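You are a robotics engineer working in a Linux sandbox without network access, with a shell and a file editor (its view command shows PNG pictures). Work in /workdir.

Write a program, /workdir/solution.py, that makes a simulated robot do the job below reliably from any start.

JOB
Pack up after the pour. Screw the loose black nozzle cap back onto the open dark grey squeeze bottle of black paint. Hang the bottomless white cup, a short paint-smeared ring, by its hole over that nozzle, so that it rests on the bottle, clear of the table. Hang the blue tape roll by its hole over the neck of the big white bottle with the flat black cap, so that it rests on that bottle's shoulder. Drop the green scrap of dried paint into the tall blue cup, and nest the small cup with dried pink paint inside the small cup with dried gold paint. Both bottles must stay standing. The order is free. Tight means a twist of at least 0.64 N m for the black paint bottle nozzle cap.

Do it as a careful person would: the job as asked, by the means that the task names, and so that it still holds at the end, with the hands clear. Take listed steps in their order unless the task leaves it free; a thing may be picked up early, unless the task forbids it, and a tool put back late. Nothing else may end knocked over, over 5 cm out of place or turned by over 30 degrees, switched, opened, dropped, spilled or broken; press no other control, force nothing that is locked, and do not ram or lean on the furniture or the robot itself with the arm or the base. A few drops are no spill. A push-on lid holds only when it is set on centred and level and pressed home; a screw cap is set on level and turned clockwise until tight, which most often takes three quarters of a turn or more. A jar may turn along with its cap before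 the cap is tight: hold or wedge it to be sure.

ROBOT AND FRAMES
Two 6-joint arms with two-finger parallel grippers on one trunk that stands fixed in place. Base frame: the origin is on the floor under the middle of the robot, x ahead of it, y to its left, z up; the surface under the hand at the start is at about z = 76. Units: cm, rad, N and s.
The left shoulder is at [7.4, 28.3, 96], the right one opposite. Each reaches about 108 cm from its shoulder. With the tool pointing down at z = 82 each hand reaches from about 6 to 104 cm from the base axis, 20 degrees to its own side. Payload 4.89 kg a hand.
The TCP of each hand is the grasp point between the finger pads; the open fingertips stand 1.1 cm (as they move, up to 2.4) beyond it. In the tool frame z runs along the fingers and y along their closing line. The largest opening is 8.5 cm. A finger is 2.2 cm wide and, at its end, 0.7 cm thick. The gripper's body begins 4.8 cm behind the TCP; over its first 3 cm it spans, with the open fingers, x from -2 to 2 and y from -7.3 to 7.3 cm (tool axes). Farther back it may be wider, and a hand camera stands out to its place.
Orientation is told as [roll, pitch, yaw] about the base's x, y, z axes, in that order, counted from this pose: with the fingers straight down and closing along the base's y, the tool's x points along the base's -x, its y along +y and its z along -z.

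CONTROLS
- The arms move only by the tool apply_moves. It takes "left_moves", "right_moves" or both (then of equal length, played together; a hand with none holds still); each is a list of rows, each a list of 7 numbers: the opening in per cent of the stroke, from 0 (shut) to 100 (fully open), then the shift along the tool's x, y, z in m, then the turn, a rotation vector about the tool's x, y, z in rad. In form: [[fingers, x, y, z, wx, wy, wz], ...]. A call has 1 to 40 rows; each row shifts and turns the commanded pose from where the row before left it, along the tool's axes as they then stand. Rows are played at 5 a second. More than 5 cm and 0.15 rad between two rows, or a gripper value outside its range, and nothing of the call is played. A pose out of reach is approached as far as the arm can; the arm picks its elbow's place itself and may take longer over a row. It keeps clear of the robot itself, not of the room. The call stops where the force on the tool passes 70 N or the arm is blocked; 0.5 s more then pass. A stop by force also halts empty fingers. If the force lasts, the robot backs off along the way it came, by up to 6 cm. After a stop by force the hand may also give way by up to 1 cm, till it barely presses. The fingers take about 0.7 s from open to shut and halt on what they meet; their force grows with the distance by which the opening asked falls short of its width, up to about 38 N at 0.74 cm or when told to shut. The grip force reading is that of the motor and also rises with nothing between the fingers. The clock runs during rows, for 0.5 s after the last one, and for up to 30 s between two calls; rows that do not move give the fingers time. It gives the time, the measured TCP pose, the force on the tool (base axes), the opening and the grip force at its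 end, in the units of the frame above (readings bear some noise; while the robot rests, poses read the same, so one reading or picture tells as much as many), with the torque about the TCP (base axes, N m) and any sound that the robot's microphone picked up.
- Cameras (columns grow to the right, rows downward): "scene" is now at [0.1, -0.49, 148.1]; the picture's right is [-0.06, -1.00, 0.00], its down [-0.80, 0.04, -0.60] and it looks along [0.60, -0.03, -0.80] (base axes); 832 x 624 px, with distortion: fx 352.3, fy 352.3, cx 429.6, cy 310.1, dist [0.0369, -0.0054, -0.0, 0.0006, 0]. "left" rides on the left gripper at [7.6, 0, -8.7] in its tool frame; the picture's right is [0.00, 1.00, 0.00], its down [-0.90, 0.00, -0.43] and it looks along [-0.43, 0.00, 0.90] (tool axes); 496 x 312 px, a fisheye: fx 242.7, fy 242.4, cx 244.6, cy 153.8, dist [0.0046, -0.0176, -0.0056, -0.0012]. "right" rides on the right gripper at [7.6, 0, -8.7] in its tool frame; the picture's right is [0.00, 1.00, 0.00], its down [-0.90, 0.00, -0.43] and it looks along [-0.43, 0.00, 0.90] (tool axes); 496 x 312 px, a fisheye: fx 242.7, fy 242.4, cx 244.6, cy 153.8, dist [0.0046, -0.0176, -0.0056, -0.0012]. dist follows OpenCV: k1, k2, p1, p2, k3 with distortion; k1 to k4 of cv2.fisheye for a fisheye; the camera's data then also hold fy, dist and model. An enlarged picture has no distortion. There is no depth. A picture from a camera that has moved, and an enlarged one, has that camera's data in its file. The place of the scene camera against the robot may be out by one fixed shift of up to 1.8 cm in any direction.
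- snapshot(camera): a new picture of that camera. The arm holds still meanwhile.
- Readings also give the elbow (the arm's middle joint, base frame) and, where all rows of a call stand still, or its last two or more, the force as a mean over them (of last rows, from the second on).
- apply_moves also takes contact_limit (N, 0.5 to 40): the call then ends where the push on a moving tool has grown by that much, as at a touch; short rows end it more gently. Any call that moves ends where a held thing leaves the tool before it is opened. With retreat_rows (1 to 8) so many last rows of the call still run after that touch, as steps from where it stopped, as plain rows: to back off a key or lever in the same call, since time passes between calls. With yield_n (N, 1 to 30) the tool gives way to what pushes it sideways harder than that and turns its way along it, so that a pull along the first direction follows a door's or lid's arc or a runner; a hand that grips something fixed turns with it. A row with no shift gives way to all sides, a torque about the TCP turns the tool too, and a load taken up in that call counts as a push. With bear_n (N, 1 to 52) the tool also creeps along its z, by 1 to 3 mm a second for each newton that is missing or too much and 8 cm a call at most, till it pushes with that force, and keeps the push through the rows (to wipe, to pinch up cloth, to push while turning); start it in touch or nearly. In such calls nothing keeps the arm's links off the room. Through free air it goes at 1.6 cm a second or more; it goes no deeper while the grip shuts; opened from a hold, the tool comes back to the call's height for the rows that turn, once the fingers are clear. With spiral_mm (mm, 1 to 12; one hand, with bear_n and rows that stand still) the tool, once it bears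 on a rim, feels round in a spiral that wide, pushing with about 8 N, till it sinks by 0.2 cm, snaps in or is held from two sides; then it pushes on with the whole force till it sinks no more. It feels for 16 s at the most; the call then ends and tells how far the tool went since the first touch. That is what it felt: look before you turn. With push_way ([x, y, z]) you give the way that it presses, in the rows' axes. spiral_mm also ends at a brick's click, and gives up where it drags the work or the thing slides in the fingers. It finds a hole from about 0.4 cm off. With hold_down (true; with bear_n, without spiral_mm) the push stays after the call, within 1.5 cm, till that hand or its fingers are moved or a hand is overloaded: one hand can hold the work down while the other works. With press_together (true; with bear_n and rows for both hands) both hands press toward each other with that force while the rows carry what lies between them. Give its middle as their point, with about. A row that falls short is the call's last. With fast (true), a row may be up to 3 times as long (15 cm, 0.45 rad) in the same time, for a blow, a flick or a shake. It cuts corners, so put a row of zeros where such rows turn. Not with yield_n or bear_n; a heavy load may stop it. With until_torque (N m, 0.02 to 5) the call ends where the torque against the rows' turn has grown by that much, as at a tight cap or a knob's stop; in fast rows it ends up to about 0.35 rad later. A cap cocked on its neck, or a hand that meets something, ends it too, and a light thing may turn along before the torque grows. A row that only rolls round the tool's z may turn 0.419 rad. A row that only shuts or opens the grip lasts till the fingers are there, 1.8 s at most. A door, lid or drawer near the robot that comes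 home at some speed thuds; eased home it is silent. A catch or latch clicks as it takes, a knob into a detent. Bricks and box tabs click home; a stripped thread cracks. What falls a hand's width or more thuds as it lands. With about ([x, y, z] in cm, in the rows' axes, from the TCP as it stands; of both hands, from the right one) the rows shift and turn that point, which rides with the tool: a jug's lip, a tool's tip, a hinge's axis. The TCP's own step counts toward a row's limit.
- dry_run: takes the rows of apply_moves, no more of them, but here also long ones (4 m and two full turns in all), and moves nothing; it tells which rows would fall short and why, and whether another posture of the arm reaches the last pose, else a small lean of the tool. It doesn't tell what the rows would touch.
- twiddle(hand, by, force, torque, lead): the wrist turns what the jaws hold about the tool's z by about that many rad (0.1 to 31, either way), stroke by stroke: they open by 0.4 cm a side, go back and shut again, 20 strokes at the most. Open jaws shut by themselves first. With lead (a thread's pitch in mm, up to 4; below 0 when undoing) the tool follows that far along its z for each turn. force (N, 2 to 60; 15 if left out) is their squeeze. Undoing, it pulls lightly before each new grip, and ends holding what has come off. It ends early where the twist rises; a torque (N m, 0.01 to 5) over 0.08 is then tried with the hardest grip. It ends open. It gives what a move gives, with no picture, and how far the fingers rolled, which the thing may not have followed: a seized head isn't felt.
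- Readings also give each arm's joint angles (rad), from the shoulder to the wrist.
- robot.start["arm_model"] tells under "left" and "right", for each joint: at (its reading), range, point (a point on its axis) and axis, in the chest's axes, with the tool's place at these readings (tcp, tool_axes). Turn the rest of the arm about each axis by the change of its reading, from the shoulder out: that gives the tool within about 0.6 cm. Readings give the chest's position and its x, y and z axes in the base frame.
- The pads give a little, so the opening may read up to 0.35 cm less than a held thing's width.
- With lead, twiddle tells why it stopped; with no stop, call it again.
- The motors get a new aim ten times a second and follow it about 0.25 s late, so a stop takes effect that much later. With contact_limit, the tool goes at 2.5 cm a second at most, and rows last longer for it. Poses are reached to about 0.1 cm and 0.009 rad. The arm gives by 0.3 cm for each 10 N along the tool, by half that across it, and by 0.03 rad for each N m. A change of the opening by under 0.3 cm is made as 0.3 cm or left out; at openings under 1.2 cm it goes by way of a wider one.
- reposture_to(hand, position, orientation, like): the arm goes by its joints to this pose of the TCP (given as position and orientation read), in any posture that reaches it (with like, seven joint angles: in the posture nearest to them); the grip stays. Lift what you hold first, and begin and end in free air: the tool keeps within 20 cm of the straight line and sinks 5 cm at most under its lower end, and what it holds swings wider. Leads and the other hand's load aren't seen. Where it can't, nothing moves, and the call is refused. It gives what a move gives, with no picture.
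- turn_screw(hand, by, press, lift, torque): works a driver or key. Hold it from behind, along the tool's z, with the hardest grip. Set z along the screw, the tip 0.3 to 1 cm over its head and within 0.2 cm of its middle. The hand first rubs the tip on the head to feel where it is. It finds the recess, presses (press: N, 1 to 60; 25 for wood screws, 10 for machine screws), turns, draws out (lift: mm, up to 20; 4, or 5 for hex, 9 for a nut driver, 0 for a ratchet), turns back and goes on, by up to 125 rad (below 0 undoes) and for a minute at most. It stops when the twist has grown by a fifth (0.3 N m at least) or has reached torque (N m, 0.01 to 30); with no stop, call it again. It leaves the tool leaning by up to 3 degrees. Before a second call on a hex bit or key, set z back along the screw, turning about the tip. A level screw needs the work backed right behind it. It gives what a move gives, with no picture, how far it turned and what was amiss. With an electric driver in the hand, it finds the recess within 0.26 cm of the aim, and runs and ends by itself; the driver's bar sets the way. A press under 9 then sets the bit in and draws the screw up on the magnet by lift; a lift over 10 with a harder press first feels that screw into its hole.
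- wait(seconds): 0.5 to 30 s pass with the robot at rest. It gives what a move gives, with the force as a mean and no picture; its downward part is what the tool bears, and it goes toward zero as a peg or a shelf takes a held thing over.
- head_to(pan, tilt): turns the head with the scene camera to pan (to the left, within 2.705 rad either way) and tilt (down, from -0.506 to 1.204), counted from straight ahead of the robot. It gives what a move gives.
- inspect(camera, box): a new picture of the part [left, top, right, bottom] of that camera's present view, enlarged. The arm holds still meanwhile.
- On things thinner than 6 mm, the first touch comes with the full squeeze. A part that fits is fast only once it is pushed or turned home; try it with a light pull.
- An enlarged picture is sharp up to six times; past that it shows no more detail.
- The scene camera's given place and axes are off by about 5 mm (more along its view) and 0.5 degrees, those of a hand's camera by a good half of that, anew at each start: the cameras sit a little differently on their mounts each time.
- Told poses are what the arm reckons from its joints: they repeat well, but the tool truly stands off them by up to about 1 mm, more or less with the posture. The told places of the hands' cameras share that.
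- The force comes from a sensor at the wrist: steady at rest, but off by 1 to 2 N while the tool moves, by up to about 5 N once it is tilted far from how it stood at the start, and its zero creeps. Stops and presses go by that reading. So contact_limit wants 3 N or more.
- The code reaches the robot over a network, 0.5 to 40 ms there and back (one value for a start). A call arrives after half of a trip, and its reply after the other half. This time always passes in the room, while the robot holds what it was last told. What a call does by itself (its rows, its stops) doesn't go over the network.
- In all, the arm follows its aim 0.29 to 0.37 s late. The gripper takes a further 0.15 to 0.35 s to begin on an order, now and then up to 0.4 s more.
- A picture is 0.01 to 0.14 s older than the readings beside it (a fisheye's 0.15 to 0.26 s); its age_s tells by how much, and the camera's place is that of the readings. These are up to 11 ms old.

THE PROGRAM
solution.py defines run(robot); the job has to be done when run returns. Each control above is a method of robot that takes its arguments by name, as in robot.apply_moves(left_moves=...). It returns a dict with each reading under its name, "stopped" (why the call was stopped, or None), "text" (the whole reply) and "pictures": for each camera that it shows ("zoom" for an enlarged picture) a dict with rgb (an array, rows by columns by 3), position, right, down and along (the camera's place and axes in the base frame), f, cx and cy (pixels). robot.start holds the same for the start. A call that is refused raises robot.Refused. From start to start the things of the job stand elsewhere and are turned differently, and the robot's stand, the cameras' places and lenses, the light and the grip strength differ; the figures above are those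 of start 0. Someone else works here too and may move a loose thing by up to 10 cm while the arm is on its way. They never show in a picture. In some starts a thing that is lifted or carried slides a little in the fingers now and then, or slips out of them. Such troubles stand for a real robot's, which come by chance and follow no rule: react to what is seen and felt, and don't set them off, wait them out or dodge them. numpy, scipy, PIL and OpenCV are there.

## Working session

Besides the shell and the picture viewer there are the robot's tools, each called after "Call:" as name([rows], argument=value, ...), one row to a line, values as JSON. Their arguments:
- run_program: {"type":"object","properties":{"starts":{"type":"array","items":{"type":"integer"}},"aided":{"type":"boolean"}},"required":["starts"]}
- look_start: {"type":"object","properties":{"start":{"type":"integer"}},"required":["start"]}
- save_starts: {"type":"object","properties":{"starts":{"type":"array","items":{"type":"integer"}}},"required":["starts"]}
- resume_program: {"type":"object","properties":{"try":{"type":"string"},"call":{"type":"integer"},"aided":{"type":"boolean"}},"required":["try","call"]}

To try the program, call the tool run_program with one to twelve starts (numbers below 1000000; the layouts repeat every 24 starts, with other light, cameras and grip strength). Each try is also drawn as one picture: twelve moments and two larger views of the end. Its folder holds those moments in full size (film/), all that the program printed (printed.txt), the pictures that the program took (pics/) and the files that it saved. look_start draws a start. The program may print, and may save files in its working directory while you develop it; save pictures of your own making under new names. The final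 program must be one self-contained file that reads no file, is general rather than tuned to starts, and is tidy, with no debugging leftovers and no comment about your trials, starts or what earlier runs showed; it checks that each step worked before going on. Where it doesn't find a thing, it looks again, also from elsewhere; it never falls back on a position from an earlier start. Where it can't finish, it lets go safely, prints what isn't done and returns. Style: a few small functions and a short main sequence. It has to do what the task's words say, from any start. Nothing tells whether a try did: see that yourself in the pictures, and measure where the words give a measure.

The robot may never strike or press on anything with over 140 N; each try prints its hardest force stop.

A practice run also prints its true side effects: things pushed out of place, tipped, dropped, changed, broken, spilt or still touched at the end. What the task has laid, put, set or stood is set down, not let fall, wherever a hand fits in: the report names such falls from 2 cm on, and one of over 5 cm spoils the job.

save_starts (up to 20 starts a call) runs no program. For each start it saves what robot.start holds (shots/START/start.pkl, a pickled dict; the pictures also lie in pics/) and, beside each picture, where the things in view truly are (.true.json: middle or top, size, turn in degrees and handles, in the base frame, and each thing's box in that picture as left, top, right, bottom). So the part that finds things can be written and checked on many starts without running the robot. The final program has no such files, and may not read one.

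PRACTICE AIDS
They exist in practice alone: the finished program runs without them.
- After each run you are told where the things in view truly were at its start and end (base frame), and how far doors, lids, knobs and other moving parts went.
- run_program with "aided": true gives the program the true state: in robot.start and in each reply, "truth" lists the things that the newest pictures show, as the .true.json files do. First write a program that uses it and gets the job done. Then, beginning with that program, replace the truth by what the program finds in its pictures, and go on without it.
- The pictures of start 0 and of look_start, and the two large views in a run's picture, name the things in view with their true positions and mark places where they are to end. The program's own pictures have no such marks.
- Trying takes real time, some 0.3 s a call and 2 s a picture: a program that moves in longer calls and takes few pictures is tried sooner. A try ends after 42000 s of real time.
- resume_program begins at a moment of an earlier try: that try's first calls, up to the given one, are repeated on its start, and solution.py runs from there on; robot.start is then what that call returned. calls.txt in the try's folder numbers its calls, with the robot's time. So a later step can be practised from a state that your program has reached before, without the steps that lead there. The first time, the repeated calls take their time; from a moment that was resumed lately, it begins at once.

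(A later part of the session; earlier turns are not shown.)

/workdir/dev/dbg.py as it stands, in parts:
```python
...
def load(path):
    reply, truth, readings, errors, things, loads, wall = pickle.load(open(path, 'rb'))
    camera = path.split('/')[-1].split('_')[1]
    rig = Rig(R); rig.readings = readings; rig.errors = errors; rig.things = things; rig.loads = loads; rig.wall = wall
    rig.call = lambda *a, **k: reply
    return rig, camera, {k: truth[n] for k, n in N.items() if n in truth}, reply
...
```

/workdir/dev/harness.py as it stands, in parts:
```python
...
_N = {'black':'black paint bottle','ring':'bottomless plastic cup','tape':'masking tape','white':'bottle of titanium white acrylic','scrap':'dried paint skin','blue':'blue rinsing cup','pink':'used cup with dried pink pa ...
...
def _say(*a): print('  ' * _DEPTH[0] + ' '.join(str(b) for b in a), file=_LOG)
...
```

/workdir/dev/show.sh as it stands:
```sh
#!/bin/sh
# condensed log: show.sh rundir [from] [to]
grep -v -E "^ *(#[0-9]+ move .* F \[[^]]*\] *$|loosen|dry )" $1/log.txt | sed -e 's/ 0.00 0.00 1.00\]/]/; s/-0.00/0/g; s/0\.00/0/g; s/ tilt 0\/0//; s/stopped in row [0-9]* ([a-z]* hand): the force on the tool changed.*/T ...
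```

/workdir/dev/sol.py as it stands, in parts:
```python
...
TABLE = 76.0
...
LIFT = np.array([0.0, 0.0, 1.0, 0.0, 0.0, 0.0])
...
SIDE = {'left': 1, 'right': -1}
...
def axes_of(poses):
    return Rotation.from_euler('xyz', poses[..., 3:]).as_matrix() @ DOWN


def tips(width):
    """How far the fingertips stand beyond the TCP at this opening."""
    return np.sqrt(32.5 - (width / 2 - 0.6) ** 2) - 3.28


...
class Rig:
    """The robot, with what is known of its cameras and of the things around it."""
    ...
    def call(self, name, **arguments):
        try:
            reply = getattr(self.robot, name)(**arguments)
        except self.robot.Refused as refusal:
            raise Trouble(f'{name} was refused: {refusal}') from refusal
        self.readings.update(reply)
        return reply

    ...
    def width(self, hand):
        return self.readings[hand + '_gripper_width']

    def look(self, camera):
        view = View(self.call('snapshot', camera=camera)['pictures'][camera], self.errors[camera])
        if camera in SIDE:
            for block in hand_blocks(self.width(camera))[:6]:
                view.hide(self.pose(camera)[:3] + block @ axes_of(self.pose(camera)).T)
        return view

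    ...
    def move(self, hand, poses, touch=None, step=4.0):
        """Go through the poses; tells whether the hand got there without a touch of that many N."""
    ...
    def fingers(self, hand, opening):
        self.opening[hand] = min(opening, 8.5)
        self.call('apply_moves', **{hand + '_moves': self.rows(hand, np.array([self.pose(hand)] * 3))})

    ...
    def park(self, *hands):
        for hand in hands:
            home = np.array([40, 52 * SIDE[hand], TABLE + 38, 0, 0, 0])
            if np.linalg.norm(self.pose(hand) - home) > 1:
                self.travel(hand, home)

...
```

```bash
cd /workdir && sed -i 's/| cut -c1-170/| sed -e "s\/ stops so far.*\/\/" | cut -c1-170/; s/F \\\[\[^\]\]\*\\\] \*\$/F \\[[^]]*\\] *(stops so far.*)?$/' dev/show.sh && cat dev/show.sh && sh dev/show.sh runs/018_start10 1 2000 | sed -n '/^bring (cap/,/^bring (pink/p' | cut -c1-150 | head -230
```

```text
#!/bin/sh
# condensed log: show.sh rundir [from] [to]
grep -v -E "^ *(#[0-9]+ move .* F \[[^]]*\] *(stops so far.*)?$|loosen|dry )" $1/log.txt | sed -e 's/ 0.00 0.00 1.00\]/]/; s/-0.00/0/g; s/0\.00/0/g; s/ tilt 0\/0//; s/stopped in row [0-9]* ([a-z]* hand): the force on the tool changed.*/TOUCH/' | sed -e "s/ stops so far.*//" | cut -c1-170 | sed -n "${2:-1},${3:-400}p"
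bring (cap) #19 t=40
  survey ((cap)) #19 t=40
    hunt cap (0.58,[49.00 33.08 78.20]) ERR [0 0.08 -0.10]
  screw_on () #20 t=40
    approach (black,(right),(-65,-55)) #20 t=40
      choose (right,[49.28 5.01 88.54 0 -1.13 0]) room [2.53] wall 63.05
      track black 1 (0.54,[50.01 4.99 86.40]) ERR [0.01 -0.01 0]
      track black 1 (0.46,[49.88 4.97 86.40]) ERR [-0.12 -0.03 0]
      track black 1 (0.30,[50.12 5.00 86.40]) ERR [0.12 0 0]
      track black 11 (0.36,[49.95 5.03 86.40]) ERR [-0.05 0.03 0]
      -> right
    #29 fingers right [49.18 5.04 88.59 0 -1.14 -0.01] w 7.42 32.5 F [-0.8, -1.3, -1.6] 
    pick (cap,(left),(0)) #29 t=60
      approach (cap,(left),(0)) #29 t=60
        choose (left,[49.00 33.08 78.36 0 0 0.26]) room [2.12] wall 63.05
        track cap 1 (0.62,[49.06 32.97 78.20]) ERR [0.06 -0.03 -0.10]
        track cap 1 (0.59,[49.09 33.03 78.20]) ERR [0.09 0.03 -0.10]
        track cap 1 (0.51,[49.05 32.99 78.20]) ERR [0.05 -0.01 -0.10]
        -> left
      #38 fingers left [49.07 32.98 78.35 0 0 0.26] w 5.06 33.0 F [-0.5, -0.4, 0.1] 
      -> left
    deliver (left) #39 t=75
      choose (left,[49.96 5.01 98.15 0 0 -0.52]) room [7.95] wall 63.05
      #42 fingers left [49.01 33.02 90.34 0 0 0.26] w 6.59 0.1 F [-0.5, -0.4, -0.1]  heard: thud
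      #44 fingers left [49.01 33.02 90.34 0 0 0.26] w 0.0 23.7 F [-0.6, -0.2, -0.1] 
      FORCED DROP cap 3 33 [49.01 33.02 90.34 0 0 0.26]
      !! deliver Trouble('forced drop')
    !! screw_on Trouble('forced drop')
  free_hands () #44 t=81
    #46 fingers left [49.01 33.02 90.34 0 0 0.26] w 1.98 0.2 F [-0.7, -0.4, -0.3] 
    #49 fingers right [49.18 5.05 88.58 0.01 -1.14 -0.01] w 8.51 0.2 F [-1.0, -0.6, -1.8] 
  arrived (cap) #51 t=102
    track cap 0.45 (0,None) 
    track cap 2 (0.07,[46.92 5.71 98.70 -0.37 0.53 0.77]) ERR [-1.58 -29.09 20.40] tilt 40/0
    -> False
  survey ((cap)) #53 t=102
    hunt cap (0.65,[48.26 34.57 77.53 0.68 0.42 -0.60]) ERR [-0.24 -0.23 -0.77] tilt 127/0
  pick (cap) #54 t=102
    approach (cap,(left,right),(-45,-37,-30,-22,-15,0,15,30)) #54 t=102
      choose (left,[47.68 34.21 79.64 0 0.26 0.56]) room [3.59] wall 62.92
      track cap 1.5 (0.67,[48.49 34.72 78.20]) ERR [-0.01 -0.08 -0.10]
      choose (left,[48.49 34.72 78.36 0 0 0.26]) room [3.83] wall 62.92
      track cap 1 (0.61,[48.48 34.79 78.20]) ERR [-0.02 -0.01 -0.10]
      track cap 1 (0.59,[48.57 34.82 78.20]) ERR [0.07 0.02 -0.10]
      track cap 1 (0.54,[48.64 34.81 78.20]) ERR [0.14 0.01 -0.10]
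      -> left
    #67 fingers left [48.65 34.81 78.37 0 0 0.26] w 5.06 32.3 F [-0.9, 0.0, 0.5] 
    -> left
  put_down (left) #68 t=123
    choose (left,[46.94 36.00 78.37 0 0 0]) room [5.67] wall 62.92
    let_go (left,6.50) #71 t=128
      #72 fingers left [46.98 36.00 78.39 0 -0.01 0] w 6.46 0.1 F [-0.6, 0.0, 0.6] 
  arrived (cap) #73 t=131
    track cap 0.45 (0.05,[48.83 4.91 98.00]) ERR [1.93 -31.09 19.70]
    track cap 2 (0.08,[47.32 4.61 98.70 -0.26 -0.22 0.94]) ERR [0.42 -31.39 20.40] tilt 20/0
    -> False
  survey ((cap)) #76 t=135
    hunt cap (0.65,[46.52 35.85 77.53 0.60 0.52 -0.60]) ERR [-0.38 -0.15 -0.77] tilt 127/0
  pick (cap) #77 t=135
    approach (cap,(left,right),(-45,-37,-30,-22,-15,0,15,30)) #77 t=135
      choose (left,[46.25 35.62 79.50 0 0.52 0.72]) room [3.24] wall 62.92
      track cap 1.5 (0.56,[46.87 35.96 78.22]) ERR [-0.03 -0.04 -0.08]
      choose (left,[46.87 35.96 78.38 0 0 0.26]) room [5.40] wall 62.92
      track cap 1 (0.61,[46.88 35.96 78.22]) ERR [-0.02 -0.04 -0.08]
      track cap 1 (0.60,[46.73 36.01 78.22]) ERR [-0.17 0.01 -0.08]
      track cap 1 (0.47,[46.81 36.07 78.22]) ERR [-0.09 0.07 -0.08]
      -> left
    #90 fingers left [46.93 35.96 78.35 0 0 0.26] w 5.09 32.5 F [-0.5, -0.1, 0.2] 
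    -> left
  put_down (left) #91 t=155
    choose (left,[46.91 35.98 78.43 0 -0.01 0]) room [5.67] wall 62.92
    let_go (left,6.50) #94 t=160
      #95 fingers left [46.88 35.98 78.38 0 -0.01 0] w 6.56 0.1 F [-0.1, -0.6, 0.7] 
  arrived (cap) #96 t=163
    track cap 0.45 (0,None) 
    track cap 2 (0.08,[47.31 4.71 98.70 -0.29 -0.17 0.94]) ERR [0.51 -31.19 20.40] tilt 20/0
    -> False
  survey ((cap)) #99 t=167
    hunt cap (0.65,[46.50 35.77 77.53 0.62 0.51 -0.60]) ERR [-0.30 -0.13 -0.77] tilt 127/0
  pick (cap) #100 t=167
    approach (cap,(left,right),(-45,-37,-30,-22,-15,0,15,30)) #100 t=167
      choose (left,[46.23 35.54 79.50 0 0.52 0.69]) room [3.16] wall 63.05
      track cap 1.5 (0.57,[46.85 35.95 78.21]) ERR [0.05 0.05 -0.09]
      choose (left,[46.85 35.95 78.37 0 0 0.26]) room [5.39] wall 63.05
      track cap 1 (0.59,[46.84 35.95 78.21]) ERR [0.04 0.05 -0.09]
      track cap 1 (0.58,[46.86 35.93 78.21]) ERR [0.06 0.03 -0.09]
      track cap 1 (0.51,[46.86 35.94 78.21]) ERR [0.06 0.04 -0.09]
      -> left
    #113 fingers left [46.82 35.93 78.37 0 0 0.27] w 5.06 32.3 F [-0.9, -0.2, 0.7] 
    -> left
  put_down (left) #114 t=187
    choose (left,[47.01 36.00 78.36 0 0 0]) room [5.64] wall 63.05
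    let_go (left,6.50) #117 t=192
      #118 fingers left [47.03 36.01 78.42 0 0.01 0] w 6.53 0.0 F [-0.7, -0.4, 1.1] 
  arrived (cap) #119 t=196
    track cap 0.45 (0.06,[48.71 5.01 98.00]) ERR [1.71 -30.99 19.70]
    track cap 2 (0.07,[47.00 3.77 98.70 -0.25 -0.59 0.77]) ERR [0 -32.23 20.40] tilt 40/0
    -> False
  survey ((cap)) #122 t=199
    hunt cap (0.65,[46.77 35.78 77.51 0.64 0.48 -0.60]) ERR [-0.23 -0.22 -0.79] tilt 127/0
  pick (cap) #123 t=199
    approach (cap,(left,right),(-45,-37,-30,-22,-15,0,15,30)) #123 t=199
      choose (left,[46.49 35.57 79.49 0 0.52 0.65]) room [2.48] wall 62.92
      track cap 1.5 (0.59,[47.11 35.97 78.18]) ERR [0.11 -0.03 -0.12]
      choose (left,[47.11 35.97 78.34 0 0 0.26]) room [5.36] wall 62.92
      track cap 1 (0.61,[47.08 35.98 78.18]) ERR [0.08 -0.02 -0.12]
      track cap 1 (0.59,[47.09 35.97 78.18]) ERR [0.09 -0.03 -0.12]
      track cap 1 (0.53,[47.11 35.99 78.18]) ERR [0.11 -0.01 -0.12]
      -> left
    #136 fingers left [47.08 36.00 78.34 0 0 0.26] w 5.06 32.1 F [-0.3, -0.1, 0.6] 
    -> left
  put_down (left) #137 t=220
    choose (left,[46.90 36.01 78.36 0 0 0]) room [5.69] wall 62.92
    #140 move left [46.91 36.08 78.34 0 0 0] w 5.06 32.0 F [-0.2, -0.3, 0.8] TOUCH
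    let_go (left,6.50) #140 t=225
      #141 fingers left [46.91 36.08 78.34 0 0 0] w 6.53 0.1 F [-0.3, -0.1, 0.8] 
  arrived (cap) #142 t=228
    track cap 0.45 (0.06,[48.78 5.03 98.00]) ERR [1.88 -30.97 19.70]
    track cap 2 (0.06,[49.55 5.81 98.70 0.85 0.16 0.50]) ERR [2.65 -30.19 20.40] tilt 60/0
    -> False
  survey ((cap)) #145 t=232
    hunt cap (0.65,[46.60 35.85 77.51 0.64 0.47 -0.60]) ERR [-0.30 -0.15 -0.79] tilt 127/0
  pick (cap) #146 t=232
    approach (cap,(left,right),(-45,-37,-30,-22,-15,0,15,30)) #146 t=232
      choose (left,[46.32 35.64 79.49 0 0.52 0.63]) room [2.66] wall 63.05
      track cap 1.5 (0.56,[46.98 36.02 78.18]) ERR [0.08 0.02 -0.12]
      choose (left,[46.98 36.02 78.34 0 0 0.26]) room [5.43] wall 63.05
      track cap 1 (0.61,[46.92 36.05 78.18]) ERR [0.02 0.05 -0.12]
      track cap 1 (0.62,[46.93 36.03 78.18]) ERR [0.03 0.03 -0.12]
      track cap 1 (0.56,[46.92 36.05 78.18]) ERR [0.02 0.05 -0.12]
      -> left
    #159 fingers left [46.95 36.09 78.34 0 0 0.26] w 5.09 32.9 F [-0.7, -0.1, 0.8] 
    -> left
  put_down (left) #160 t=253
    choose (left,[47.09 36.03 78.37 0 0 0]) room [5.64] wall 63.05
    let_go (left,6.50) #163 t=258
      #164 fingers left [47.09 36.03 78.35 0 0 -0.01] w 6.56 0.0 F [-0.6, -0.2, 0.7] 
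  arrived (cap) #165 t=261
    track cap 0.45 (0.06,[48.68 5.02 98.00]) ERR [1.68 -30.98 19.70]
    track cap 2 (0.07,[47.28 3.85 98.70 -0.24 -0.60 0.77]) ERR [0.28 -32.15 20.40] tilt 40/0
    -> False
  survey ((cap)) #168 t=265
    hunt cap (0.65,[46.70 35.83 77.51 0.62 0.51 -0.60]) ERR [-0.30 -0.17 -0.79] tilt 127/0
  pick (cap) #169 t=265
    approach (cap,(left,right),(-45,-37,-30,-22,-15,0,15,30)) #169 t=265
      choose (left,[46.43 35.61 79.49 0 0.52 0.69]) room [3.00] wall 63.05
      track cap 1.5 (0.54,[47.00 35.99 78.19]) ERR [0 -0.01 -0.11]
      choose (left,[47.00 35.99 78.35 0 0 0.26]) room [5.41] wall 63.05
      track cap 1 (0.60,[47.07 36.01 78.19]) ERR [0.07 0.01 -0.11]
      track cap 1 (0.59,[47.07 35.99 78.19]) ERR [0.07 -0.01 -0.11]
      track cap 1 (0.52,[47.09 35.98 78.19]) ERR [0.09 -0.02 -0.11]
      -> left
    #182 fingers left [47.05 35.97 78.37 0 0 0.26] w 5.06 32.5 F [-0.1, 0.6, 0.0] 
    -> left
  put_down (left) #183 t=286
    choose (left,[47.01 36.00 78.38 0 0 0]) room [5.65] wall 63.05
    let_go (left,6.50) #186 t=291
      #187 fingers left [46.96 35.94 78.45 0 0 0.01] w 6.53 0.1 F [-0.2, -0.2, 0.3] 
  arrived (cap) #188 t=294
    track cap 0.45 (0.05,[48.71 4.92 98.00]) ERR [1.71 -30.98 19.70]
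    track cap 2 (0.07,[47.28 3.85 98.70 -0.24 -0.60 0.77]) ERR [0.28 -32.05 20.40] tilt 40/0
    -> False
  -> False
bring (scrap) #191 t=297
  survey ((scrap)) #191 t=297
    hunt scrap (0.58,[38.89 17.17 76.65 1.00 0.06 0]) ERR [-0.01 0.27 0.05] tilt 90/0
  pick (scrap) #192 t=297
    approach (scrap,(left,right),(-45,-37,-30,-22,-15,0,15,30)) #192 t=297
      choose (left,[38.89 17.17 78.50 0 0 -1.51]) room [2.30] wall 63.05
      track scrap 1 (0.58,[38.95 17.17 76.65 1.00 0.06 0]) ERR [0.05 0.27 0.05] tilt 90/0
      track scrap 1 (0.58,[38.93 17.29 76.65 1.00 0.07 0]) ERR [0.03 0.39 0.05] tilt 90/0
      track scrap 1 (0.58,[38.92 17.24 76.65 1.00 0.09 0]) ERR [0.02 0.34 0.05] tilt 90/0
      -> left
    #201 fingers left [39.01 17.24 79.09 0 0 -1.51] w 3.97 0.5 F [-0.4, -1.8, 4.9] stopped in row 1 (left hand): the force on the tool passed i
    !! pick Trouble('the fingers missed the scrap')
  free_hands () #201 t=311
    #203 fingers left [38.98 17.27 79.15 0.01 0.01 -1.51] w 6.02 0.1 F [-0.5, 0.8, -0.1] 
  arrived (scrap) #205 t=324
    -> False
  survey ((scrap)) #208 t=328
    hunt scrap (0.58,[38.63 17.12 76.65 1.00 0.02 0]) ERR [0.03 0.32 0.05] tilt 90/0
  pick (scrap) #210 t=331
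    approach (scrap,(left,right),(-45,-37,-30,-22,-15,0,15,30)) #210 t=331
      choose (left,[38.63 17.12 78.50 0 0 -1.55]) room [2.55] wall 62.92
      track scrap 1 (0.58,[38.69 17.00 76.65 1.00 0.03 0]) ERR [0.09 0.20 0.05] tilt 90/0
      track scrap 1 (0.58,[38.62 17.24 76.65 1.00 0.03 0]) ERR [0.02 0.44 0.05] tilt 90/0
      track scrap 1 (0.58,[38.61 17.18 76.65 1.00 0.04 0]) ERR [0.01 0.38 0.05] tilt 90/0
      -> left
    #219 fingers left [38.61 17.27 78.69 0 0.01 -1.55] w 4.22 8.6 F [-0.8, 1.6, 4.1] 
    #220 move left [38.61 17.27 82.26 0 0.01 -1.55] w 3.9 0.2 F [-0.8, 0.2, -0.4] stopped in row 3 (left hand): the held thing left the tool; 
    !! pick Trouble('stopped in row 3 (left hand): the held thing left the tool; the commanded pose is now the measured one')
  free_hands () #220 t=346
    #222 fingers left [38.60 17.27 82.26 0 0.01 -1.55] w 5.92 0.1 F [-0.8, 0.1, -0.4] 
  arrived (scrap) #224 t=357
    -> False
  survey ((scrap)) #227 t=361
    hunt scrap (0.58,[38.44 17.06 76.65 1.00 0.03 0]) ERR [-0.06 0.26 0.05] tilt 90/0
  pick (scrap) #229 t=365
    approach (scrap,(left,right),(-45,-37,-30,-22,-15,0,15,30)) #229 t=365
      choose (left,[38.44 17.06 78.50 0 0 -1.54]) room [2.75] wall 62.92
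      track scrap 1 (0.58,[38.50 17.06 76.65 1.00 0.04 0]) ERR [0 0.26 0.05] tilt 90/0
      track scrap 1 (0.58,[38.49 17.18 76.65 1.00 0.04 0]) ERR [-0.01 0.38 0.05] tilt 90/0
      track scrap 1 (0.58,[38.48 17.24 76.65 1.00 0.05 0]) ERR [-0.02 0.44 0.05] tilt 90/0
      -> left
    #238 fingers left [38.58 17.22 78.78 0 0 -1.54] w 4.19 7.8 F [-0.7, 1.1, 5.6] 
    #239 move left [38.46 17.26 82.73 0.01 0 -1.54] w 3.9 0.0 F [-0.6, 0.5, 0.4] stopped in row 3 (left hand): the held thing left the tool; 
    !! pick Trouble('stopped in row 3 (left hand): the held thing left the tool; the commanded pose is now the measured one')
  free_hands () #239 t=379
    #241 fingers left [38.47 17.27 82.74 0 0 -1.54] w 5.92 0.0 F [-0.7, 0.2, 0.5] 
  arrived (scrap) #243 t=390
    -> False
  survey ((scrap)) #246 t=394
    hunt scrap (0.58,[38.31 17.06 76.65 1.00 0.02 0]) ERR [0.01 0.26 0.05] tilt 90/0
  pick (scrap) #248 t=398
    approach (scrap,(left,right),(-45,-37,-30,-22,-15,0,15,30)) #248 t=398
      choose (left,[38.31 17.06 78.50 0 0 -1.55]) room [2.87] wall 63.05
      track scrap 1 (0.58,[38.31 17.06 76.65 1.00 0.02 0]) ERR [0.01 0.26 0.05] tilt 90/0
      track scrap 1 (0.58,[38.24 17.18 76.65 1.00 0.04 0]) ERR [-0.06 0.38 0.05] tilt 90/0
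      track scrap 1 (0.57,[38.29 17.12 76.65 1.00 0.05 0]) ERR [-0.01 0.32 0.05] tilt 90/0
      -> left
    #257 fingers left [38.30 17.16 78.50 0 0 -1.55] w 4.16 6.2 F [-1.0, 0.3, 1.6] 
    -> left
  deliver (left) #258 t=413
    choose (left,[51.97 20.08 88.35 0 0 -0.26]) room [5.12] wall 63.05
    #261 fingers left [47.13 18.19 96.32 0 0 -0.91] w 5.73 0.1 F [-0.6, 0.3, 0.4]  heard: thud
    #263 fingers left [47.13 18.19 96.32 0 0 -0.91] w 3.9 0.1 F [-0.8, 0.3, 0.1] 
    FORCED DROP scrap 11 18 [47.13 18.19 96.32 0 0 -0.91]
    !! deliver Trouble('forced drop')
  free_hands () #263 t=420
    #265 fingers left [47.13 18.19 96.32 0 0 -0.91] w 5.92 0.1 F [-0.8, 0.6, 0.3] 
```

```bash
cd /workdir && python3 - <<'EOF'
import json,glob
f=sorted(glob.glob('shots/0/pics/*scene*.true.json'))[0]
for t in json.load(open(f)) if isinstance(json.load(open(f)),list) else json.load(open(f))['things']:
    if 'skin' in t['name']: print(t)
EOF
ls runs/018_start10/*.pkl | sed -n '60,90p'; ls dev; grep -h -E "across|along" runs/009_start*/printed.txt runs/008*/printed.txt | cut -c1-230 | head -40
```

```text
{'name': 'masking tape', 'centre': [35.0, -27.0, 77.2], 'size': [11.2, 11.2, 2.5], 'yaw': -90.0, 'tilt': 0, 'foot_top_z': [76.0, 78.5], 'box': [514, 345, 569, 397]}
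{'name': 'dried paint skin', 'centre': [28.9, 21.9, 76.6], 'size': [5.0, 3.1, 1.3], 'yaw': 0.0, 'tilt': 0, 'foot_top_z': [76.0, 77.3], 'box': [309, 395, 321, 421]}
runs/018_start10/c192_scene_overview.pkl
runs/018_start10/c195_left_approach.pkl
runs/018_start10/c197_left_approach.pkl
runs/018_start10/c199_left_approach.pkl
runs/018_start10/c206_scene_overview.pkl
runs/018_start10/c208_left_arrived.pkl
runs/018_start10/c210_scene_overview.pkl
runs/018_start10/c213_left_approach.pkl
runs/018_start10/c215_left_approach.pkl
runs/018_start10/c217_left_approach.pkl
runs/018_start10/c225_scene_overview.pkl
runs/018_start10/c227_left_arrived.pkl
runs/018_start10/c229_scene_overview.pkl
runs/018_start10/c232_left_approach.pkl
runs/018_start10/c234_left_approach.pkl
runs/018_start10/c236_left_approach.pkl
runs/018_start10/c244_scene_overview.pkl
runs/018_start10/c246_left_arrived.pkl
runs/018_start10/c248_scene_overview.pkl
runs/018_start10/c251_left_approach.pkl
runs/018_start10/c253_left_approach.pkl
runs/018_start10/c255_left_approach.pkl
runs/018_start10/c268_scene_overview.pkl
runs/018_start10/c270_left_arrived.pkl
runs/018_start10/c272_scene_overview.pkl
runs/018_start10/c274_scene_overview.pkl
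runs/018_start10/c276_left_arrived.pkl
runs/018_start10/c278_scene_overview.pkl
runs/018_start10/c280_scene_overview.pkl
runs/018_start10/c282_left_arrived.pkl
runs/018_start10/c284_scene_overview.pkl
aided1.py
build.sh
cal0.pkl
cal1.pkl
calib.py
data.py
dbg.py
drops.py
ed.py
harness.py
kin.py
lib0.py
mont.py
odd.py
shape.py
show.sh
sol.py
sol_v0.py
t_col.py
t_false.py
t_load.py
vis.py
along 0.15 4.2 | closed 4.36 4.0 [0.3, 0.0, 2.1]  | up 4.36 4.3  [38.9, 27.0, 82.2] -1.0 0
along 0.3 4.2 | closed 4.36 4.3 [0.5, 0.6, 2.8]  | up 4.36 4.1  [38.8, 27.0, 82.0] 0.0 0
along 0.05 4.0 | closed 4.2 5.2 [0.5, 0.9, 3.0]  | up 4.2 5.1  [38.8, 26.9, 82.3] -1.0 0
along 0.15 3.5 | closed 3.88 11.7 [-1.8, 1.0, 7.7]  | up 3.84 10.8  [38.9, 27.0, 82.2] -2.0 1
along 0.45 4.2 | closed 4.32 4.4 [-0.4, 0.7, 2.2]  | up 4.32 3.9  [38.9, 26.9, 81.9] 0.0 1
across 0.0 1.9 | closed 2.24 9.5 [-0.5, 0.9, 4.1]  | up 2.28 10.8  [38.8, 26.8, 82.2] -4.0 2
across 0.5 1.5 | closed 1.48 0.1 [-3.7, 0.9, 10.3] stopped in row 1 (left hand): the force on the tool passed its limit at 90 N (the readings | up 1.48 0.2  [38.6, 26.8, 76.6] -10.0 0
across 0.05 1.9 | closed 2.2 10.4 [-1.6, 2.4, 4.9] stopped in row 2 (left hand): the force on the tool passed its limit at 70 N (the readings | up 2.24 9.7  [38.5, 26.7, 82.1] -16.0 1
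across 0.35 1.5 | closed 1.52 6.6 [-1.2, -1.0, 6.6] stopped in row 1 (left hand): the force on the tool passed its limit at 70 N (the readings | up 0.4 0.0 stopped in row 1 (left hand): the held thing left the tool;  [38.7, 26.6, 
along 0.15 4.2 | closed 4.37 4.1 [0.3, -0.4, 2.3]  | up 4.37 3.6  [34.0, 16.9, 82.2] 0.0 0
along 0.3 4.2 | closed 4.41 4.1 [0.2, 0.2, 4.1]  | up 4.37 3.3  [34.0, 17.0, 82.0] 0.0 0
along 0.05 4.0 | closed 4.24 6.0 [-1.2, -0.5, 2.9]  | up 4.2 5.5  [33.9, 17.0, 82.4] -1.0 0
along 0.15 3.5 | closed 3.8 12.2 [-0.1, -0.2, 3.8]  | up 3.8 11.7  [34.0, 16.8, 82.1] -2.0 0
along 0.45 4.2 | closed 4.41 4.2 [0.5, -0.2, 2.1]  | up 4.41 3.8  [33.8, 16.8, 82.0] 0.0 1
across 0.0 1.9 | closed 2.25 8.8 [-0.3, -0.1, 0.5] stopped in row 1 (left hand): the force on the tool passed its limit at 70 N (the readings | up 2.29 11.3  [33.7, 16.9, 82.1] -5.0 1
across 0.5 1.5 | closed 1.47 0.0 [0.8, -0.5, 1.5] stopped in row 2 (left hand): the held thing left the tool; the commanded pose is now the  | up 1.47 0.1  [33.8, 16.7, 76.6] -13.0 0
across 0.05 1.9 | closed 2.21 10.0 [0.0, -1.0, 4.1]  | up 2.25 10.7  [33.6, 16.7, 82.0] -18.0 1
across 0.35 1.5 | closed 1.28 0.1 [-2.7, -1.5, 5.6] stopped in row 1 (left hand): the force on the tool passed its limit at 110 N (the reading | up 1.47 0.1  [33.6, 17.0, 76.6] -23.0 0
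along 0.15 4.2 | closed 4.39 4.0 [0.1, -0.1, 2.0]  | up 4.36 4.0  [38.9, 12.0, 82.2] 0.0 0
along 0.3 4.2 | closed 4.65 13.3 [0.3, 0.1, 0.5] stopped in row 2 (left hand): the held thing left the tool; the commanded pose is now the  | up 3.99 0.1  [38.8, 12.0, 80.7] 1.0 11
along 0.05 4.0 | closed 4.22 5.5 [-1.0, 0.4, 2.9]  | up 4.19 5.2  [38.2, 14.2, 82.2] 47.0 176
along 0.15 3.5 | closed 3.83 11.4 [-0.6, 0.3, 3.9]  | up 3.83 11.1  [39.0, 11.7, 82.2] 0.0 175
along 0.45 4.2 | closed 4.39 4.3 [-0.1, 0.1, 1.4]  | up 4.39 3.6  [38.9, 11.8, 81.9] 0.0 175
across 0.0 1.9 | closed 2.24 11.8 [0.0, 0.2, 0.3]  | up 2.24 11.2  [38.9, 11.7, 82.1] 0.0 176
across 0.5 1.5 | closed 1.95 15.8 [0.3, 0.0, 0.2]  | up 1.95 15.3  [38.9, 12.3, 81.9] 0.0 161
across 0.05 1.9 | closed 2.28 12.2 [-0.4, 0.8, 4.4]  | up 2.28 12.5  [38.9, 12.4, 82.0] 0.0 166
across 0.35 1.5 | closed 2.08 20.6 [0.3, 0.1, 2.6]  | up 2.08 20.3  [38.6, 11.7, 81.7] 1.0 175
```

```bash
cd /workdir && cat dev/dbg.py && python3 - <<'EOF'
import sys; sys.path.insert(0,'dev')
import pickle, numpy as np, cv2
ims=[]
for f in ['c195','c197','c199','c213','c217']:
    import glob
    r=pickle.load(open(glob.glob(f'runs/018_start10/{f}_*')[0],'rb'))
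    im=r[0]['pictures']['left']['rgb']
    g=(im[...,1].astype(int)-im[...,2]>30)&(im[...,1].astype(int)-im[...,0]>15)
    ys,xs=np.nonzero(g); cx,cy=int(np.median(xs)),int(np.median(ys))
    c=im[max(cy-60,0):max(cy-60,0)+120,cx-100:cx+100]
    ims.append(cv2.resize(c,None,fx=3,fy=3,interpolation=cv2.INTER_CUBIC))
ims.append(ims[0]*0)
cv2.imwrite('/tmp/m.png',np.vstack([np.hstack(ims[:2]),np.hstack(ims[2:4])])[...,::-1])
EOF
```

```text
import sys, pickle, numpy as np, cv2, glob
sys.path.insert(0, '/workdir/dev')
import sol
from sol import *
N = {'black':'black paint bottle','ring':'bottomless plastic cup','tape':'masking tape','white':'bottle of titanium white acrylic','scrap':'dried paint skin','blue':'blue rinsing cup','pink':'used cup with dried pink paint','gold':'used cup with dried gold paint','cap':'black paint bottle nozzle cap'}
class R:
    start = {}
def load(path):
    reply, truth, readings, errors, things, loads, wall = pickle.load(open(path, 'rb'))
    camera = path.split('/')[-1].split('_')[1]
    rig = Rig(R); rig.readings = readings; rig.errors = errors; rig.things = things; rig.loads = loads; rig.wall = wall
    rig.call = lambda *a, **k: reply
    return rig, camera, {k: truth[n] for k, n in N.items() if n in truth}, reply
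def draw(view, items, scale=2):
    im = cv2.resize(view.picture['rgb'], None, fx=scale, fy=scale, interpolation=cv2.INTER_CUBIC)
    for kind, pose, col in items:
        way = unit(view.place - pose[:3]); axis = pose[3:]; d = np.linalg.norm(view.place - pose[:3])
        side = unit(np.cross(axis, way + 1e-6)); fr = np.stack([np.cross(side, axis), side, axis])
        pts, n, _ = template(kind, float(np.arcsin(np.clip(way @ axis, -1, 1))), float(d))
        u, v = view.project(pose[:3] + pts[:n] @ fr)
        for a, b in zip(u, v): cv2.circle(im, (int((a + .5) * scale), int((b + .5) * scale)), 1, col, -1)
    return im
def save(path, ims, cols=2):
    h = max(i.shape[0] for i in ims); w = max(i.shape[1] for i in ims)
    out = np.zeros((h * ((len(ims) + cols - 1) // cols), w * cols, 3), np.uint8)
    for i, im in enumerate(ims): out[i // cols * h:i // cols * h + im.shape[0], i % cols * w:i % cols * w + im.shape[1]] = im
    cv2.imwrite(path, out[..., ::-1])
```

View /tmp/m.png

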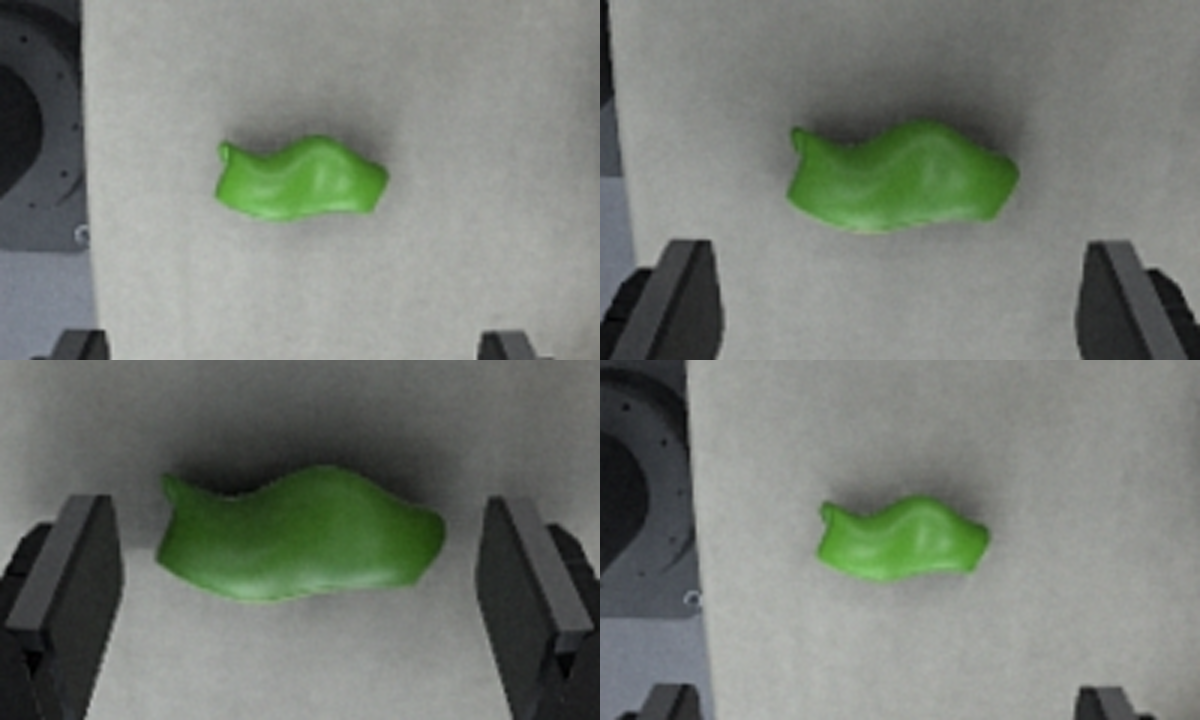

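```bash
cd /workdir && sh dev/show.sh runs/018_start11 1 2000 | sed -n '/^bring (ring/,$p' | cut -c1-150 | grep -v -E "^ *(->|track ring 2|track ring 1.2)" | head -90; echo ======; sh dev/show.sh runs/018_start12 1 2000 | sed -n '/^bring (cap/,/^bring (scrap/p' | cut -c1-150 | grep -v -E "^ *(->)" | head -70
```

```text
bring (ring) #367 t=635
  survey ((ring)) #367 t=635
    hunt ring (0.53,[95.17 0.01 86.78]) ERR [0.17 0.01 -0.02]
  pick (ring) #368 t=635
    approach (ring,(left,right),(-45,-37,-30,-22,-15,0,15,30)) #368 t=635
      choose (left,[95.17 0.02 87.63 0 -0.38 -0.79]) room [4.79] wall 62.55
      track ring 1 (0.45,[95.13 -0.29 86.78]) ERR [0.13 -0.29 -0.02]
      track ring 1 (0.38,[95.06 -0.24 86.78]) ERR [0.06 -0.24 -0.02]
      track ring 11 (0.40,[95.04 -0.31 86.78]) ERR [0.04 -0.31 -0.02]
      choose (left,[94.77 0.18 88.04 0 -0.38 -0.79]) room [5.39] wall 62.55
      track ring 1 (0.48,[94.74 0.14 87.19 0 0 1.00]) ERR [-0.26 0.14 0.39]
      track ring 1 (0.45,[94.83 0.11 87.19 0 0 1.00]) ERR [-0.17 0.11 0.39]
      track ring 1 (0.36,[94.82 0.10 87.19 0 0 1.00]) ERR [-0.18 0.10 0.39]
      track ring 11 (0.35,[94.81 0.11 87.19 0 0 1.00]) ERR [-0.19 0.11 0.39]
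    #383 fingers left [94.89 0.15 88.12 0 -0.38 -0.78] w 5.64 2.6 F [-0.9, 0.0, 1.6] 
  deliver (left) #384 t=659
    choose (left,[50.16 -0.05 96.89 0 -0.33 -0.79]) room [6.72] wall 62.55
    #386 move left [85.25 -0.35 102.52 0 -0.37 -0.79] w 5.61 2.0 F [-1.1, -0.3, 1.8] stopped in row 7 (left hand): the held thing left the tool; 
    !! deliver Trouble('stopped in row 7 (left hand): the held thing left the tool; the commanded pose is now the measured one')
  free_hands () #386 t=662
    put_down (left) #388 t=665
      choose (left,[51.60 32.05 78.78 0 -0.33 0]) room [5.03] wall 62.55
      #391 move left [51.68 32.00 79.58 0 -0.34 0] w 5.61 2.5 F [-0.7, -0.1, 0.9] TOUCH
      let_go (left,8.50) #391 t=673
        #392 fingers left [51.68 32.00 79.60 0 -0.33 0] w 8.49 0.1 F [-0.1, -0.4, 1.0] 
    #394 fingers left [51.59 31.98 87.62 0 -0.33 0] w 8.49 0.0 F [-0.6, -0.1, 0.6] 
  arrived (ring) #396 t=684
  survey ((ring)) #398 t=684
    hunt ring (0.41,[52.00 32.32 77.88]) ERR [0.20 0.32 -0.03]
  pick (ring) #399 t=684
    approach (ring,(left,right),(-45,-37,-30,-22,-15,0,15,30)) #399 t=684
      choose (left,[52.00 32.32 78.73 0 0 0]) room [5.05] wall 62.55
      track ring 1 (0.51,[51.83 31.99 77.88]) ERR [0.03 -0.01 -0.03]
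      track ring 1 (0.51,[51.89 31.95 77.88]) ERR [0.09 -0.05 -0.03]
      track ring 1 (0.44,[51.94 31.97 77.88]) ERR [0.14 -0.03 -0.03]
    #408 fingers left [52.03 32.08 78.77 0 0 0] w 5.61 4.0 F [-0.2, -0.1, 2.4] 
  deliver (left) #409 t=699
    choose (left,[50.19 -0.02 96.94 0 0.03 -0.52]) room [6.59] wall 62.55
    #411 move left [52.71 -1.48 108.54 0 0.02 -0.53] w 5.49 0.1 F [-0.6, -0.1, 0.5] stopped in row 20 (left hand): the held thing left the tool; heard
    !! deliver Trouble('stopped in row 20 (left hand): the held thing left the tool; the commanded pose is now the measured one')
  free_hands () #411 t=704
    #413 fingers left [52.72 -1.44 108.53 0 0.02 -0.53] w 7.47 0.1 F [-0.9, 0.0, 0.3] 
  arrived (ring) #415 t=715
  survey ((ring)) #417 t=715
    hunt ring (0.49,[48.10 -14.32 79.01 0.79 0.60 -0.16]) ERR [0.10 0.18 0.11] tilt 99/98
  pick (ring) #418 t=715
    approach (ring,(left,right),(-45,-37,-30,-22,-15,0,15,30)) #418 t=715
      choose (right,[48.76 -13.81 78.88 0 -0.52 -0.66]) room [-0.28] wall 62.55
      track ring 1.5 (0.51,[47.82 -14.12 79.04 0.82 0.54 -0.16]) ERR [-0.18 0.38 0.14] tilt 99/98
      track ring 1.5 (0.50,[47.75 -14.19 79.04 0.84 0.52 -0.16]) ERR [-0.25 0.31 0.14] tilt 99/98
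      track ring 1.5 (0.43,[48.12 -14.61 79.04 0.83 0.53 -0.16]) ERR [0.12 -0.11 0.14] tilt 99/98
    #427 fingers right [48.77 -14.12 78.88 0.01 -0.52 -0.67] w 5.52 0.1 F [0.6, 0.2, -1.2] 
    !! pick Trouble('the fingers missed the ring')
  free_hands () #427 t=731
    #429 fingers right [48.77 -14.12 78.88 0.01 -0.52 -0.67] w 7.53 0.0 F [0.7, 0.1, -1.3] 
  arrived (ring) #431 t=746
  survey ((ring)) #433 t=746
    hunt ring (0.48,[48.22 -13.78 79.01 0.65 0.74 -0.16]) ERR [0.22 0.22 0.11] tilt 99/98
  pick (ring) #434 t=746
    approach (ring,(left,right),(-45,-37,-30,-22,-15,0,15,30)) #434 t=746
      !! approach Trouble('no hand has room or reach')
    !! pick Trouble('no hand has room or reach')
  free_hands () #434 t=746
  arrived (ring) #435 t=750
  survey ((ring)) #437 t=750
    hunt ring (0.48,[48.21 -13.79 79.01 0.64 0.75 -0.16]) ERR [0.21 0.21 0.11] tilt 99/98
  pick (ring) #438 t=750
    approach (ring,(left,right),(-45,-37,-30,-22,-15,0,15,30)) #438 t=750
      choose (left,[48.75 -13.15 78.88 0 -0.79 -0.71]) room [-0.03] wall 62.55
      track ring 1.5 (0.45,[47.83 -13.66 79.01 0.68 0.71 -0.16]) ERR [-0.17 0.34 0.11] tilt 99/98
      track ring 1.5 (0.42,[48.66 -14.44 79.01 0.71 0.69 -0.16]) ERR [0.66 -0.44 0.11] tilt 99/98
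      !! approach Trouble('no hand has room or reach')
    !! pick Trouble('no hand has room or reach')
  free_hands () #444 t=763
    #446 fingers left [43.41 -8.83 85.32 0 -0.79 -0.71] w 8.49 0.1 F [-1.3, -0.2, 2.6] 
  arrived (ring) #448 t=775
  survey ((ring)) #450 t=775
    hunt ring (0.48,[48.22 -13.77 79.01 0.65 0.75 -0.16]) ERR [0.22 0.23 0.11] tilt 99/98
  pick (ring) #451 t=775
    approach (ring,(left,right),(-45,-37,-30,-22,-15,0,15,30)) #451 t=775
      !! approach Trouble('no hand has room or reach')
    !! pick Trouble('no hand has room or reach')
  free_hands () #451 t=775
  arrived (ring) #452 t=779
  survey ((ring)) #454 t=779
    hunt ring (0.48,[48.20 -13.77 79.01 0.65 0.75 -0.16]) ERR [0.20 0.23 0.11] tilt 99/98
  pick (ring) #455 t=779
    approach (ring,(left,right),(-45,-37,-30,-22,-15,0,15,30)) #455 t=779
      !! approach Trouble('no hand has room or reach')
    !! pick Trouble('no hand has room or reach')
======
bring (cap) #19 t=40
  survey ((cap)) #19 t=40
    hunt cap (0.60,[49.04 38.08 78.20]) ERR [0.04 0.08 -0.10]
  screw_on () #20 t=40
    approach (black,(right),(-65,-55)) #20 t=40
      choose (right,[49.45 9.58 88.54 0 -1.13 0.79]) room [1.18] wall 62.67
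      track black 1 (0.41,[49.99 10.16 86.40]) ERR [-0.01 0.16 0]
      track black 11 (0.41,[49.87 10.01 86.40]) ERR [-0.13 0.01 0]
      track black 1 (0.41,[49.70 9.91 86.40]) ERR [-0.30 -0.09 0]
      track black 11 (0.37,[49.95 10.04 86.40]) ERR [-0.05 0.04 0]
      track black 1 (0.31,[49.84 9.97 86.40]) ERR [-0.16 -0.03 0]
      track black 11 (0.26,[50.09 10.24 86.40]) ERR [0.09 0.24 0]
    #29 fingers right [49.34 9.42 88.57 0 -1.14 0.79] w 7.2 24.8 F [-1.3, 0.0, 1.6] 
    pick (cap,(left),(0)) #29 t=60
      approach (cap,(left),(0)) #29 t=60
        choose (left,[49.04 38.08 78.36 0 0 0.26]) room [2.09] wall 62.67
        track cap 1 (0.61,[49.00 37.95 78.20]) ERR [0 -0.05 -0.10]
        track cap 1 (0.61,[49.02 37.95 78.20]) ERR [0.02 -0.05 -0.10]
        track cap 1 (0.58,[49.05 37.97 78.20]) ERR [0.05 -0.03 -0.10]
      #38 fingers left [49.08 38.08 78.39 0 0 0.26] w 5.04 30.9 F [0.7, 0.6, 0.3] 
    deliver (left) #39 t=75
      choose (left,[49.92 10.05 98.19 0 0 -0.26]) room [7.97] wall 62.67
      #42 fingers left [48.98 37.95 102.32 0 0 0.26] w 6.6 0.1 F [0.3, 0.2, -0.2]  heard: thud
      #44 fingers left [48.98 37.95 102.32 0 0 0.26] w 0.0 20.3 F [0.6, 0.4, -0.3] 
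      FORCED DROP cap 9 33 [48.98 37.95 102.32 0 0 0.26]
      !! deliver Trouble('forced drop')
    !! screw_on Trouble('forced drop')
  free_hands () #44 t=83
    #46 fingers left [48.98 37.95 102.32 0 0 0.26] w 2.01 0.1 F [0.5, 0.1, 0.2] 
    #49 fingers right [49.34 9.43 88.58 0 -1.14 0.79] w 8.52 0.0 F [-1.5, -0.1, 1.7] 
  arrived (cap) #51 t=104
    track cap 0.45 (0.07,[48.88 9.83 98.00]) ERR [-2.32 -20.07 20.40] tilt 0/127
    track cap 2 (0.10,[46.97 8.54 98.70 -0.55 -0.67 0.50]) ERR [-4.23 -21.36 21.10] tilt 60/127
  survey ((cap)) #53 t=104
    hunt cap (0.41,[51.39 31.12 77.53 0.59 0.53 -0.60]) ERR [0.19 1.22 -0.07] tilt 127/127
  pick (cap) #54 t=104
    approach (cap,(left,right),(-45,-37,-30,-22,-15,0,15,30)) #54 t=104
      choose (left,[50.67 31.40 79.29 0 0.79 1.52]) room [0.39] wall 62.67
      track cap 1.5 (0.52,[51.39 29.99 77.53 0.22 -0.77 -0.60]) ERR [0.19 0.09 -0.07] tilt 127/127
      choose (left,[51.00 31.33 79.64 0 -0.26 -1.29]) room [1.15] wall 62.67
      track cap 1.5 (0.47,[51.04 30.52 77.53 0.15 -0.78 -0.60]) ERR [-0.16 0.62 -0.07] tilt 127/127
      track cap 1.5 (0.49,[51.42 29.91 77.53 0.29 -0.74 -0.60]) ERR [0.22 0.01 -0.07] tilt 127/127
      choose (left,[50.92 31.21 79.64 0 -0.26 -1.20]) room [0.82] wall 62.67
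      track cap 1.5 (0.51,[50.98 29.84 77.53 0.07 -0.80 -0.60]) ERR [-0.22 -0.06 -0.07] tilt 127/127
      track cap 1.5 (0.54,[51.06 29.78 77.51 0.09 -0.79 -0.60]) ERR [-0.14 -0.12 -0.09] tilt 127/127
      track cap 1.5 (0.56,[51.00 29.80 77.51 0.08 -0.79 -0.60]) ERR [-0.20 -0.10 -0.09] tilt 127/127
    #73 fingers left [50.50 31.13 79.67 -0.01 -0.26 -1.20] w 5.07 30.8 F [0.9, -0.6, 0.8] 
  put_down (left) #74 t=137
    choose (left,[49.65 38.84 79.52 0 -0.80 0.52]) room [2.25] wall 62.67
    #76 move left [49.97 35.95 98.63 -0.01 -0.59 -0.14] w 0.0 11.7 F [1.6, -0.9, 0.0] stopped in row 12 (left hand): the held thing left the tool; hea
    !! put_down Trouble('stopped in row 12 (left hand): the held thing left the tool; the commanded pose is now the measured one')
  free_hands () #76 t=140
    #78 fingers left [49.97 35.94 98.62 -0.01 -0.59 -0.14] w 2.01 0.0 F [1.5, -0.9, -0.4] 
  arrived (cap) #80 t=151
    track cap 0.45 (0.08,[48.81 9.73 98.00]) ERR [-2.19 -20.07 14.40] tilt 0/127
    track cap 2 (0.11,[47.03 8.96 98.70 -0.37 -0.52 0.77]) ERR [-3.97 -20.84 15.10] tilt 40/127
  survey ((cap)) #82 t=151
    hunt cap (0.26,[49.82 13.08 78.54 0.27 -0.96 -0.02]) ERR [-1.18 -16.72 -5.06] tilt 91/127
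    hunt cap (0.19,[53.08 6.55 78.53 -0.94 -0.35 -0.02]) ERR [2.08 -23.25 -5.07] tilt 91/127
    hunt cap (0.36,[57.82 7.71 77.52 0.11 0.79 -0.60]) ERR [6.82 -22.09 -6.08] tilt 127/127
  pick (cap) #89 t=166
    approach (cap,(left,right),(-45,-37,-30,-22,-15,0,15,30)) #89 t=166
      !! approach Trouble('no hand has room or reach')
    !! pick Trouble('no hand has room or reach')
  free_hands () #89 t=166
  arrived (cap) #90 t=168
    track cap 0.45 (0.07,[48.89 9.83 98.00]) ERR [-2.11 -19.97 14.40] tilt 0/127
    track cap 2 (0.10,[47.29 9.57 98.70 -0.34 0.02 0.94]) ERR [-3.71 -20.23 15.10] tilt 20/127
  survey ((cap)) #92 t=168
    hunt cap (0.26,[49.22 12.87 78.54 0.24 -0.97 -0.02]) ERR [-1.78 -16.93 -5.06] tilt 91/127
```

```bash
cd /workdir && cat > dev/x_scrap.py <<'EOF'

def run(robot):
    rig = Rig(robot); rig.call('head_to', pan=0, tilt=0.9); rig.park(*SIDE); rig.look('scene')
    g = np.random.default_rng(int(robot.start['pictures']['scene']['rgb'].astype(int).sum()))
    home = None
    for i in range(18):
        t = _T[_N['scrap']]; c = np.array(t['centre']); yaw = np.radians(t['yaw'])
        if home is None: home = c.copy()
        margin = (-0.08, 0.02, 0.15)[i % 3]; slow = i // 3 % 2
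        off = g.uniform(-0.4, 0.4), g.uniform(-0.15, 0.15), g.normal(0, 0.06)
        y = (yaw + off[2]) % np.pi - np.pi / 2 
        y = y if y < 0.7 else y - np.pi
        pose = np.r_[c[:2], TABLE + margin + tips(4.2), 0, 0, y]
        pose[:3] += axes_of(pose) @ [off[0], off[1], 0]
        rig.opening['left'] = 6.6
        try:
            rig.move('left', [pose + 8 * LIFT]); rig.move('left', [pose], 4, 0.5)
            if slow:
                rig.opening['left'] = 3.9
                r = rig.call('apply_moves', left_moves=[[w / 8.5 * 100] + [0] * 6 for w in (5.6, 5.1, 4.7, 4.3, 3.9, 3.9)])
            else:
                rig.opening['left'] = 3.9
                r = rig.call('apply_moves', left_moves=[[3.9 / 8.5 * 100] + [0] * 6] * 2)
            s = f"m {margin} slow {slow} off {off[0]:.2f} tilt {t['tilt']} rise {rig.pose('left')[2] - pose[2]:.2f} w {rig.width('left')} g {r['left_gripper_force']} Fz {r['left_wrist_force'][2]} {(r['stopped'] or '')[30:75]}"
            try: rig.move('left', [pose + 6 * LIFT], step=2); s += ' up ' + str(rig.readings['left_gripper_force'])
            except Trouble as e: s += ' LOST'
            _say('RES', s)
            put = np.r_[home[:2], pose[2] + (0.3 if i != 8 else 9), 0, 0 if i != 8 else 0.7, -1.5 + g.uniform(-0.6, 0.6)]
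            rig.move('left', [put + 5 * LIFT, put])
        except Trouble as e: _say('RES', 'trouble', e)
        rig.fingers('left', 6.6); rig.move('left', [np.r_[home[:2], 90, 0, 0, -1.5]]); rig.look('left')
EOF
cat dev/sol.py dev/harness.py dev/x_scrap.py > solution.py
```

```text
(no output)
```

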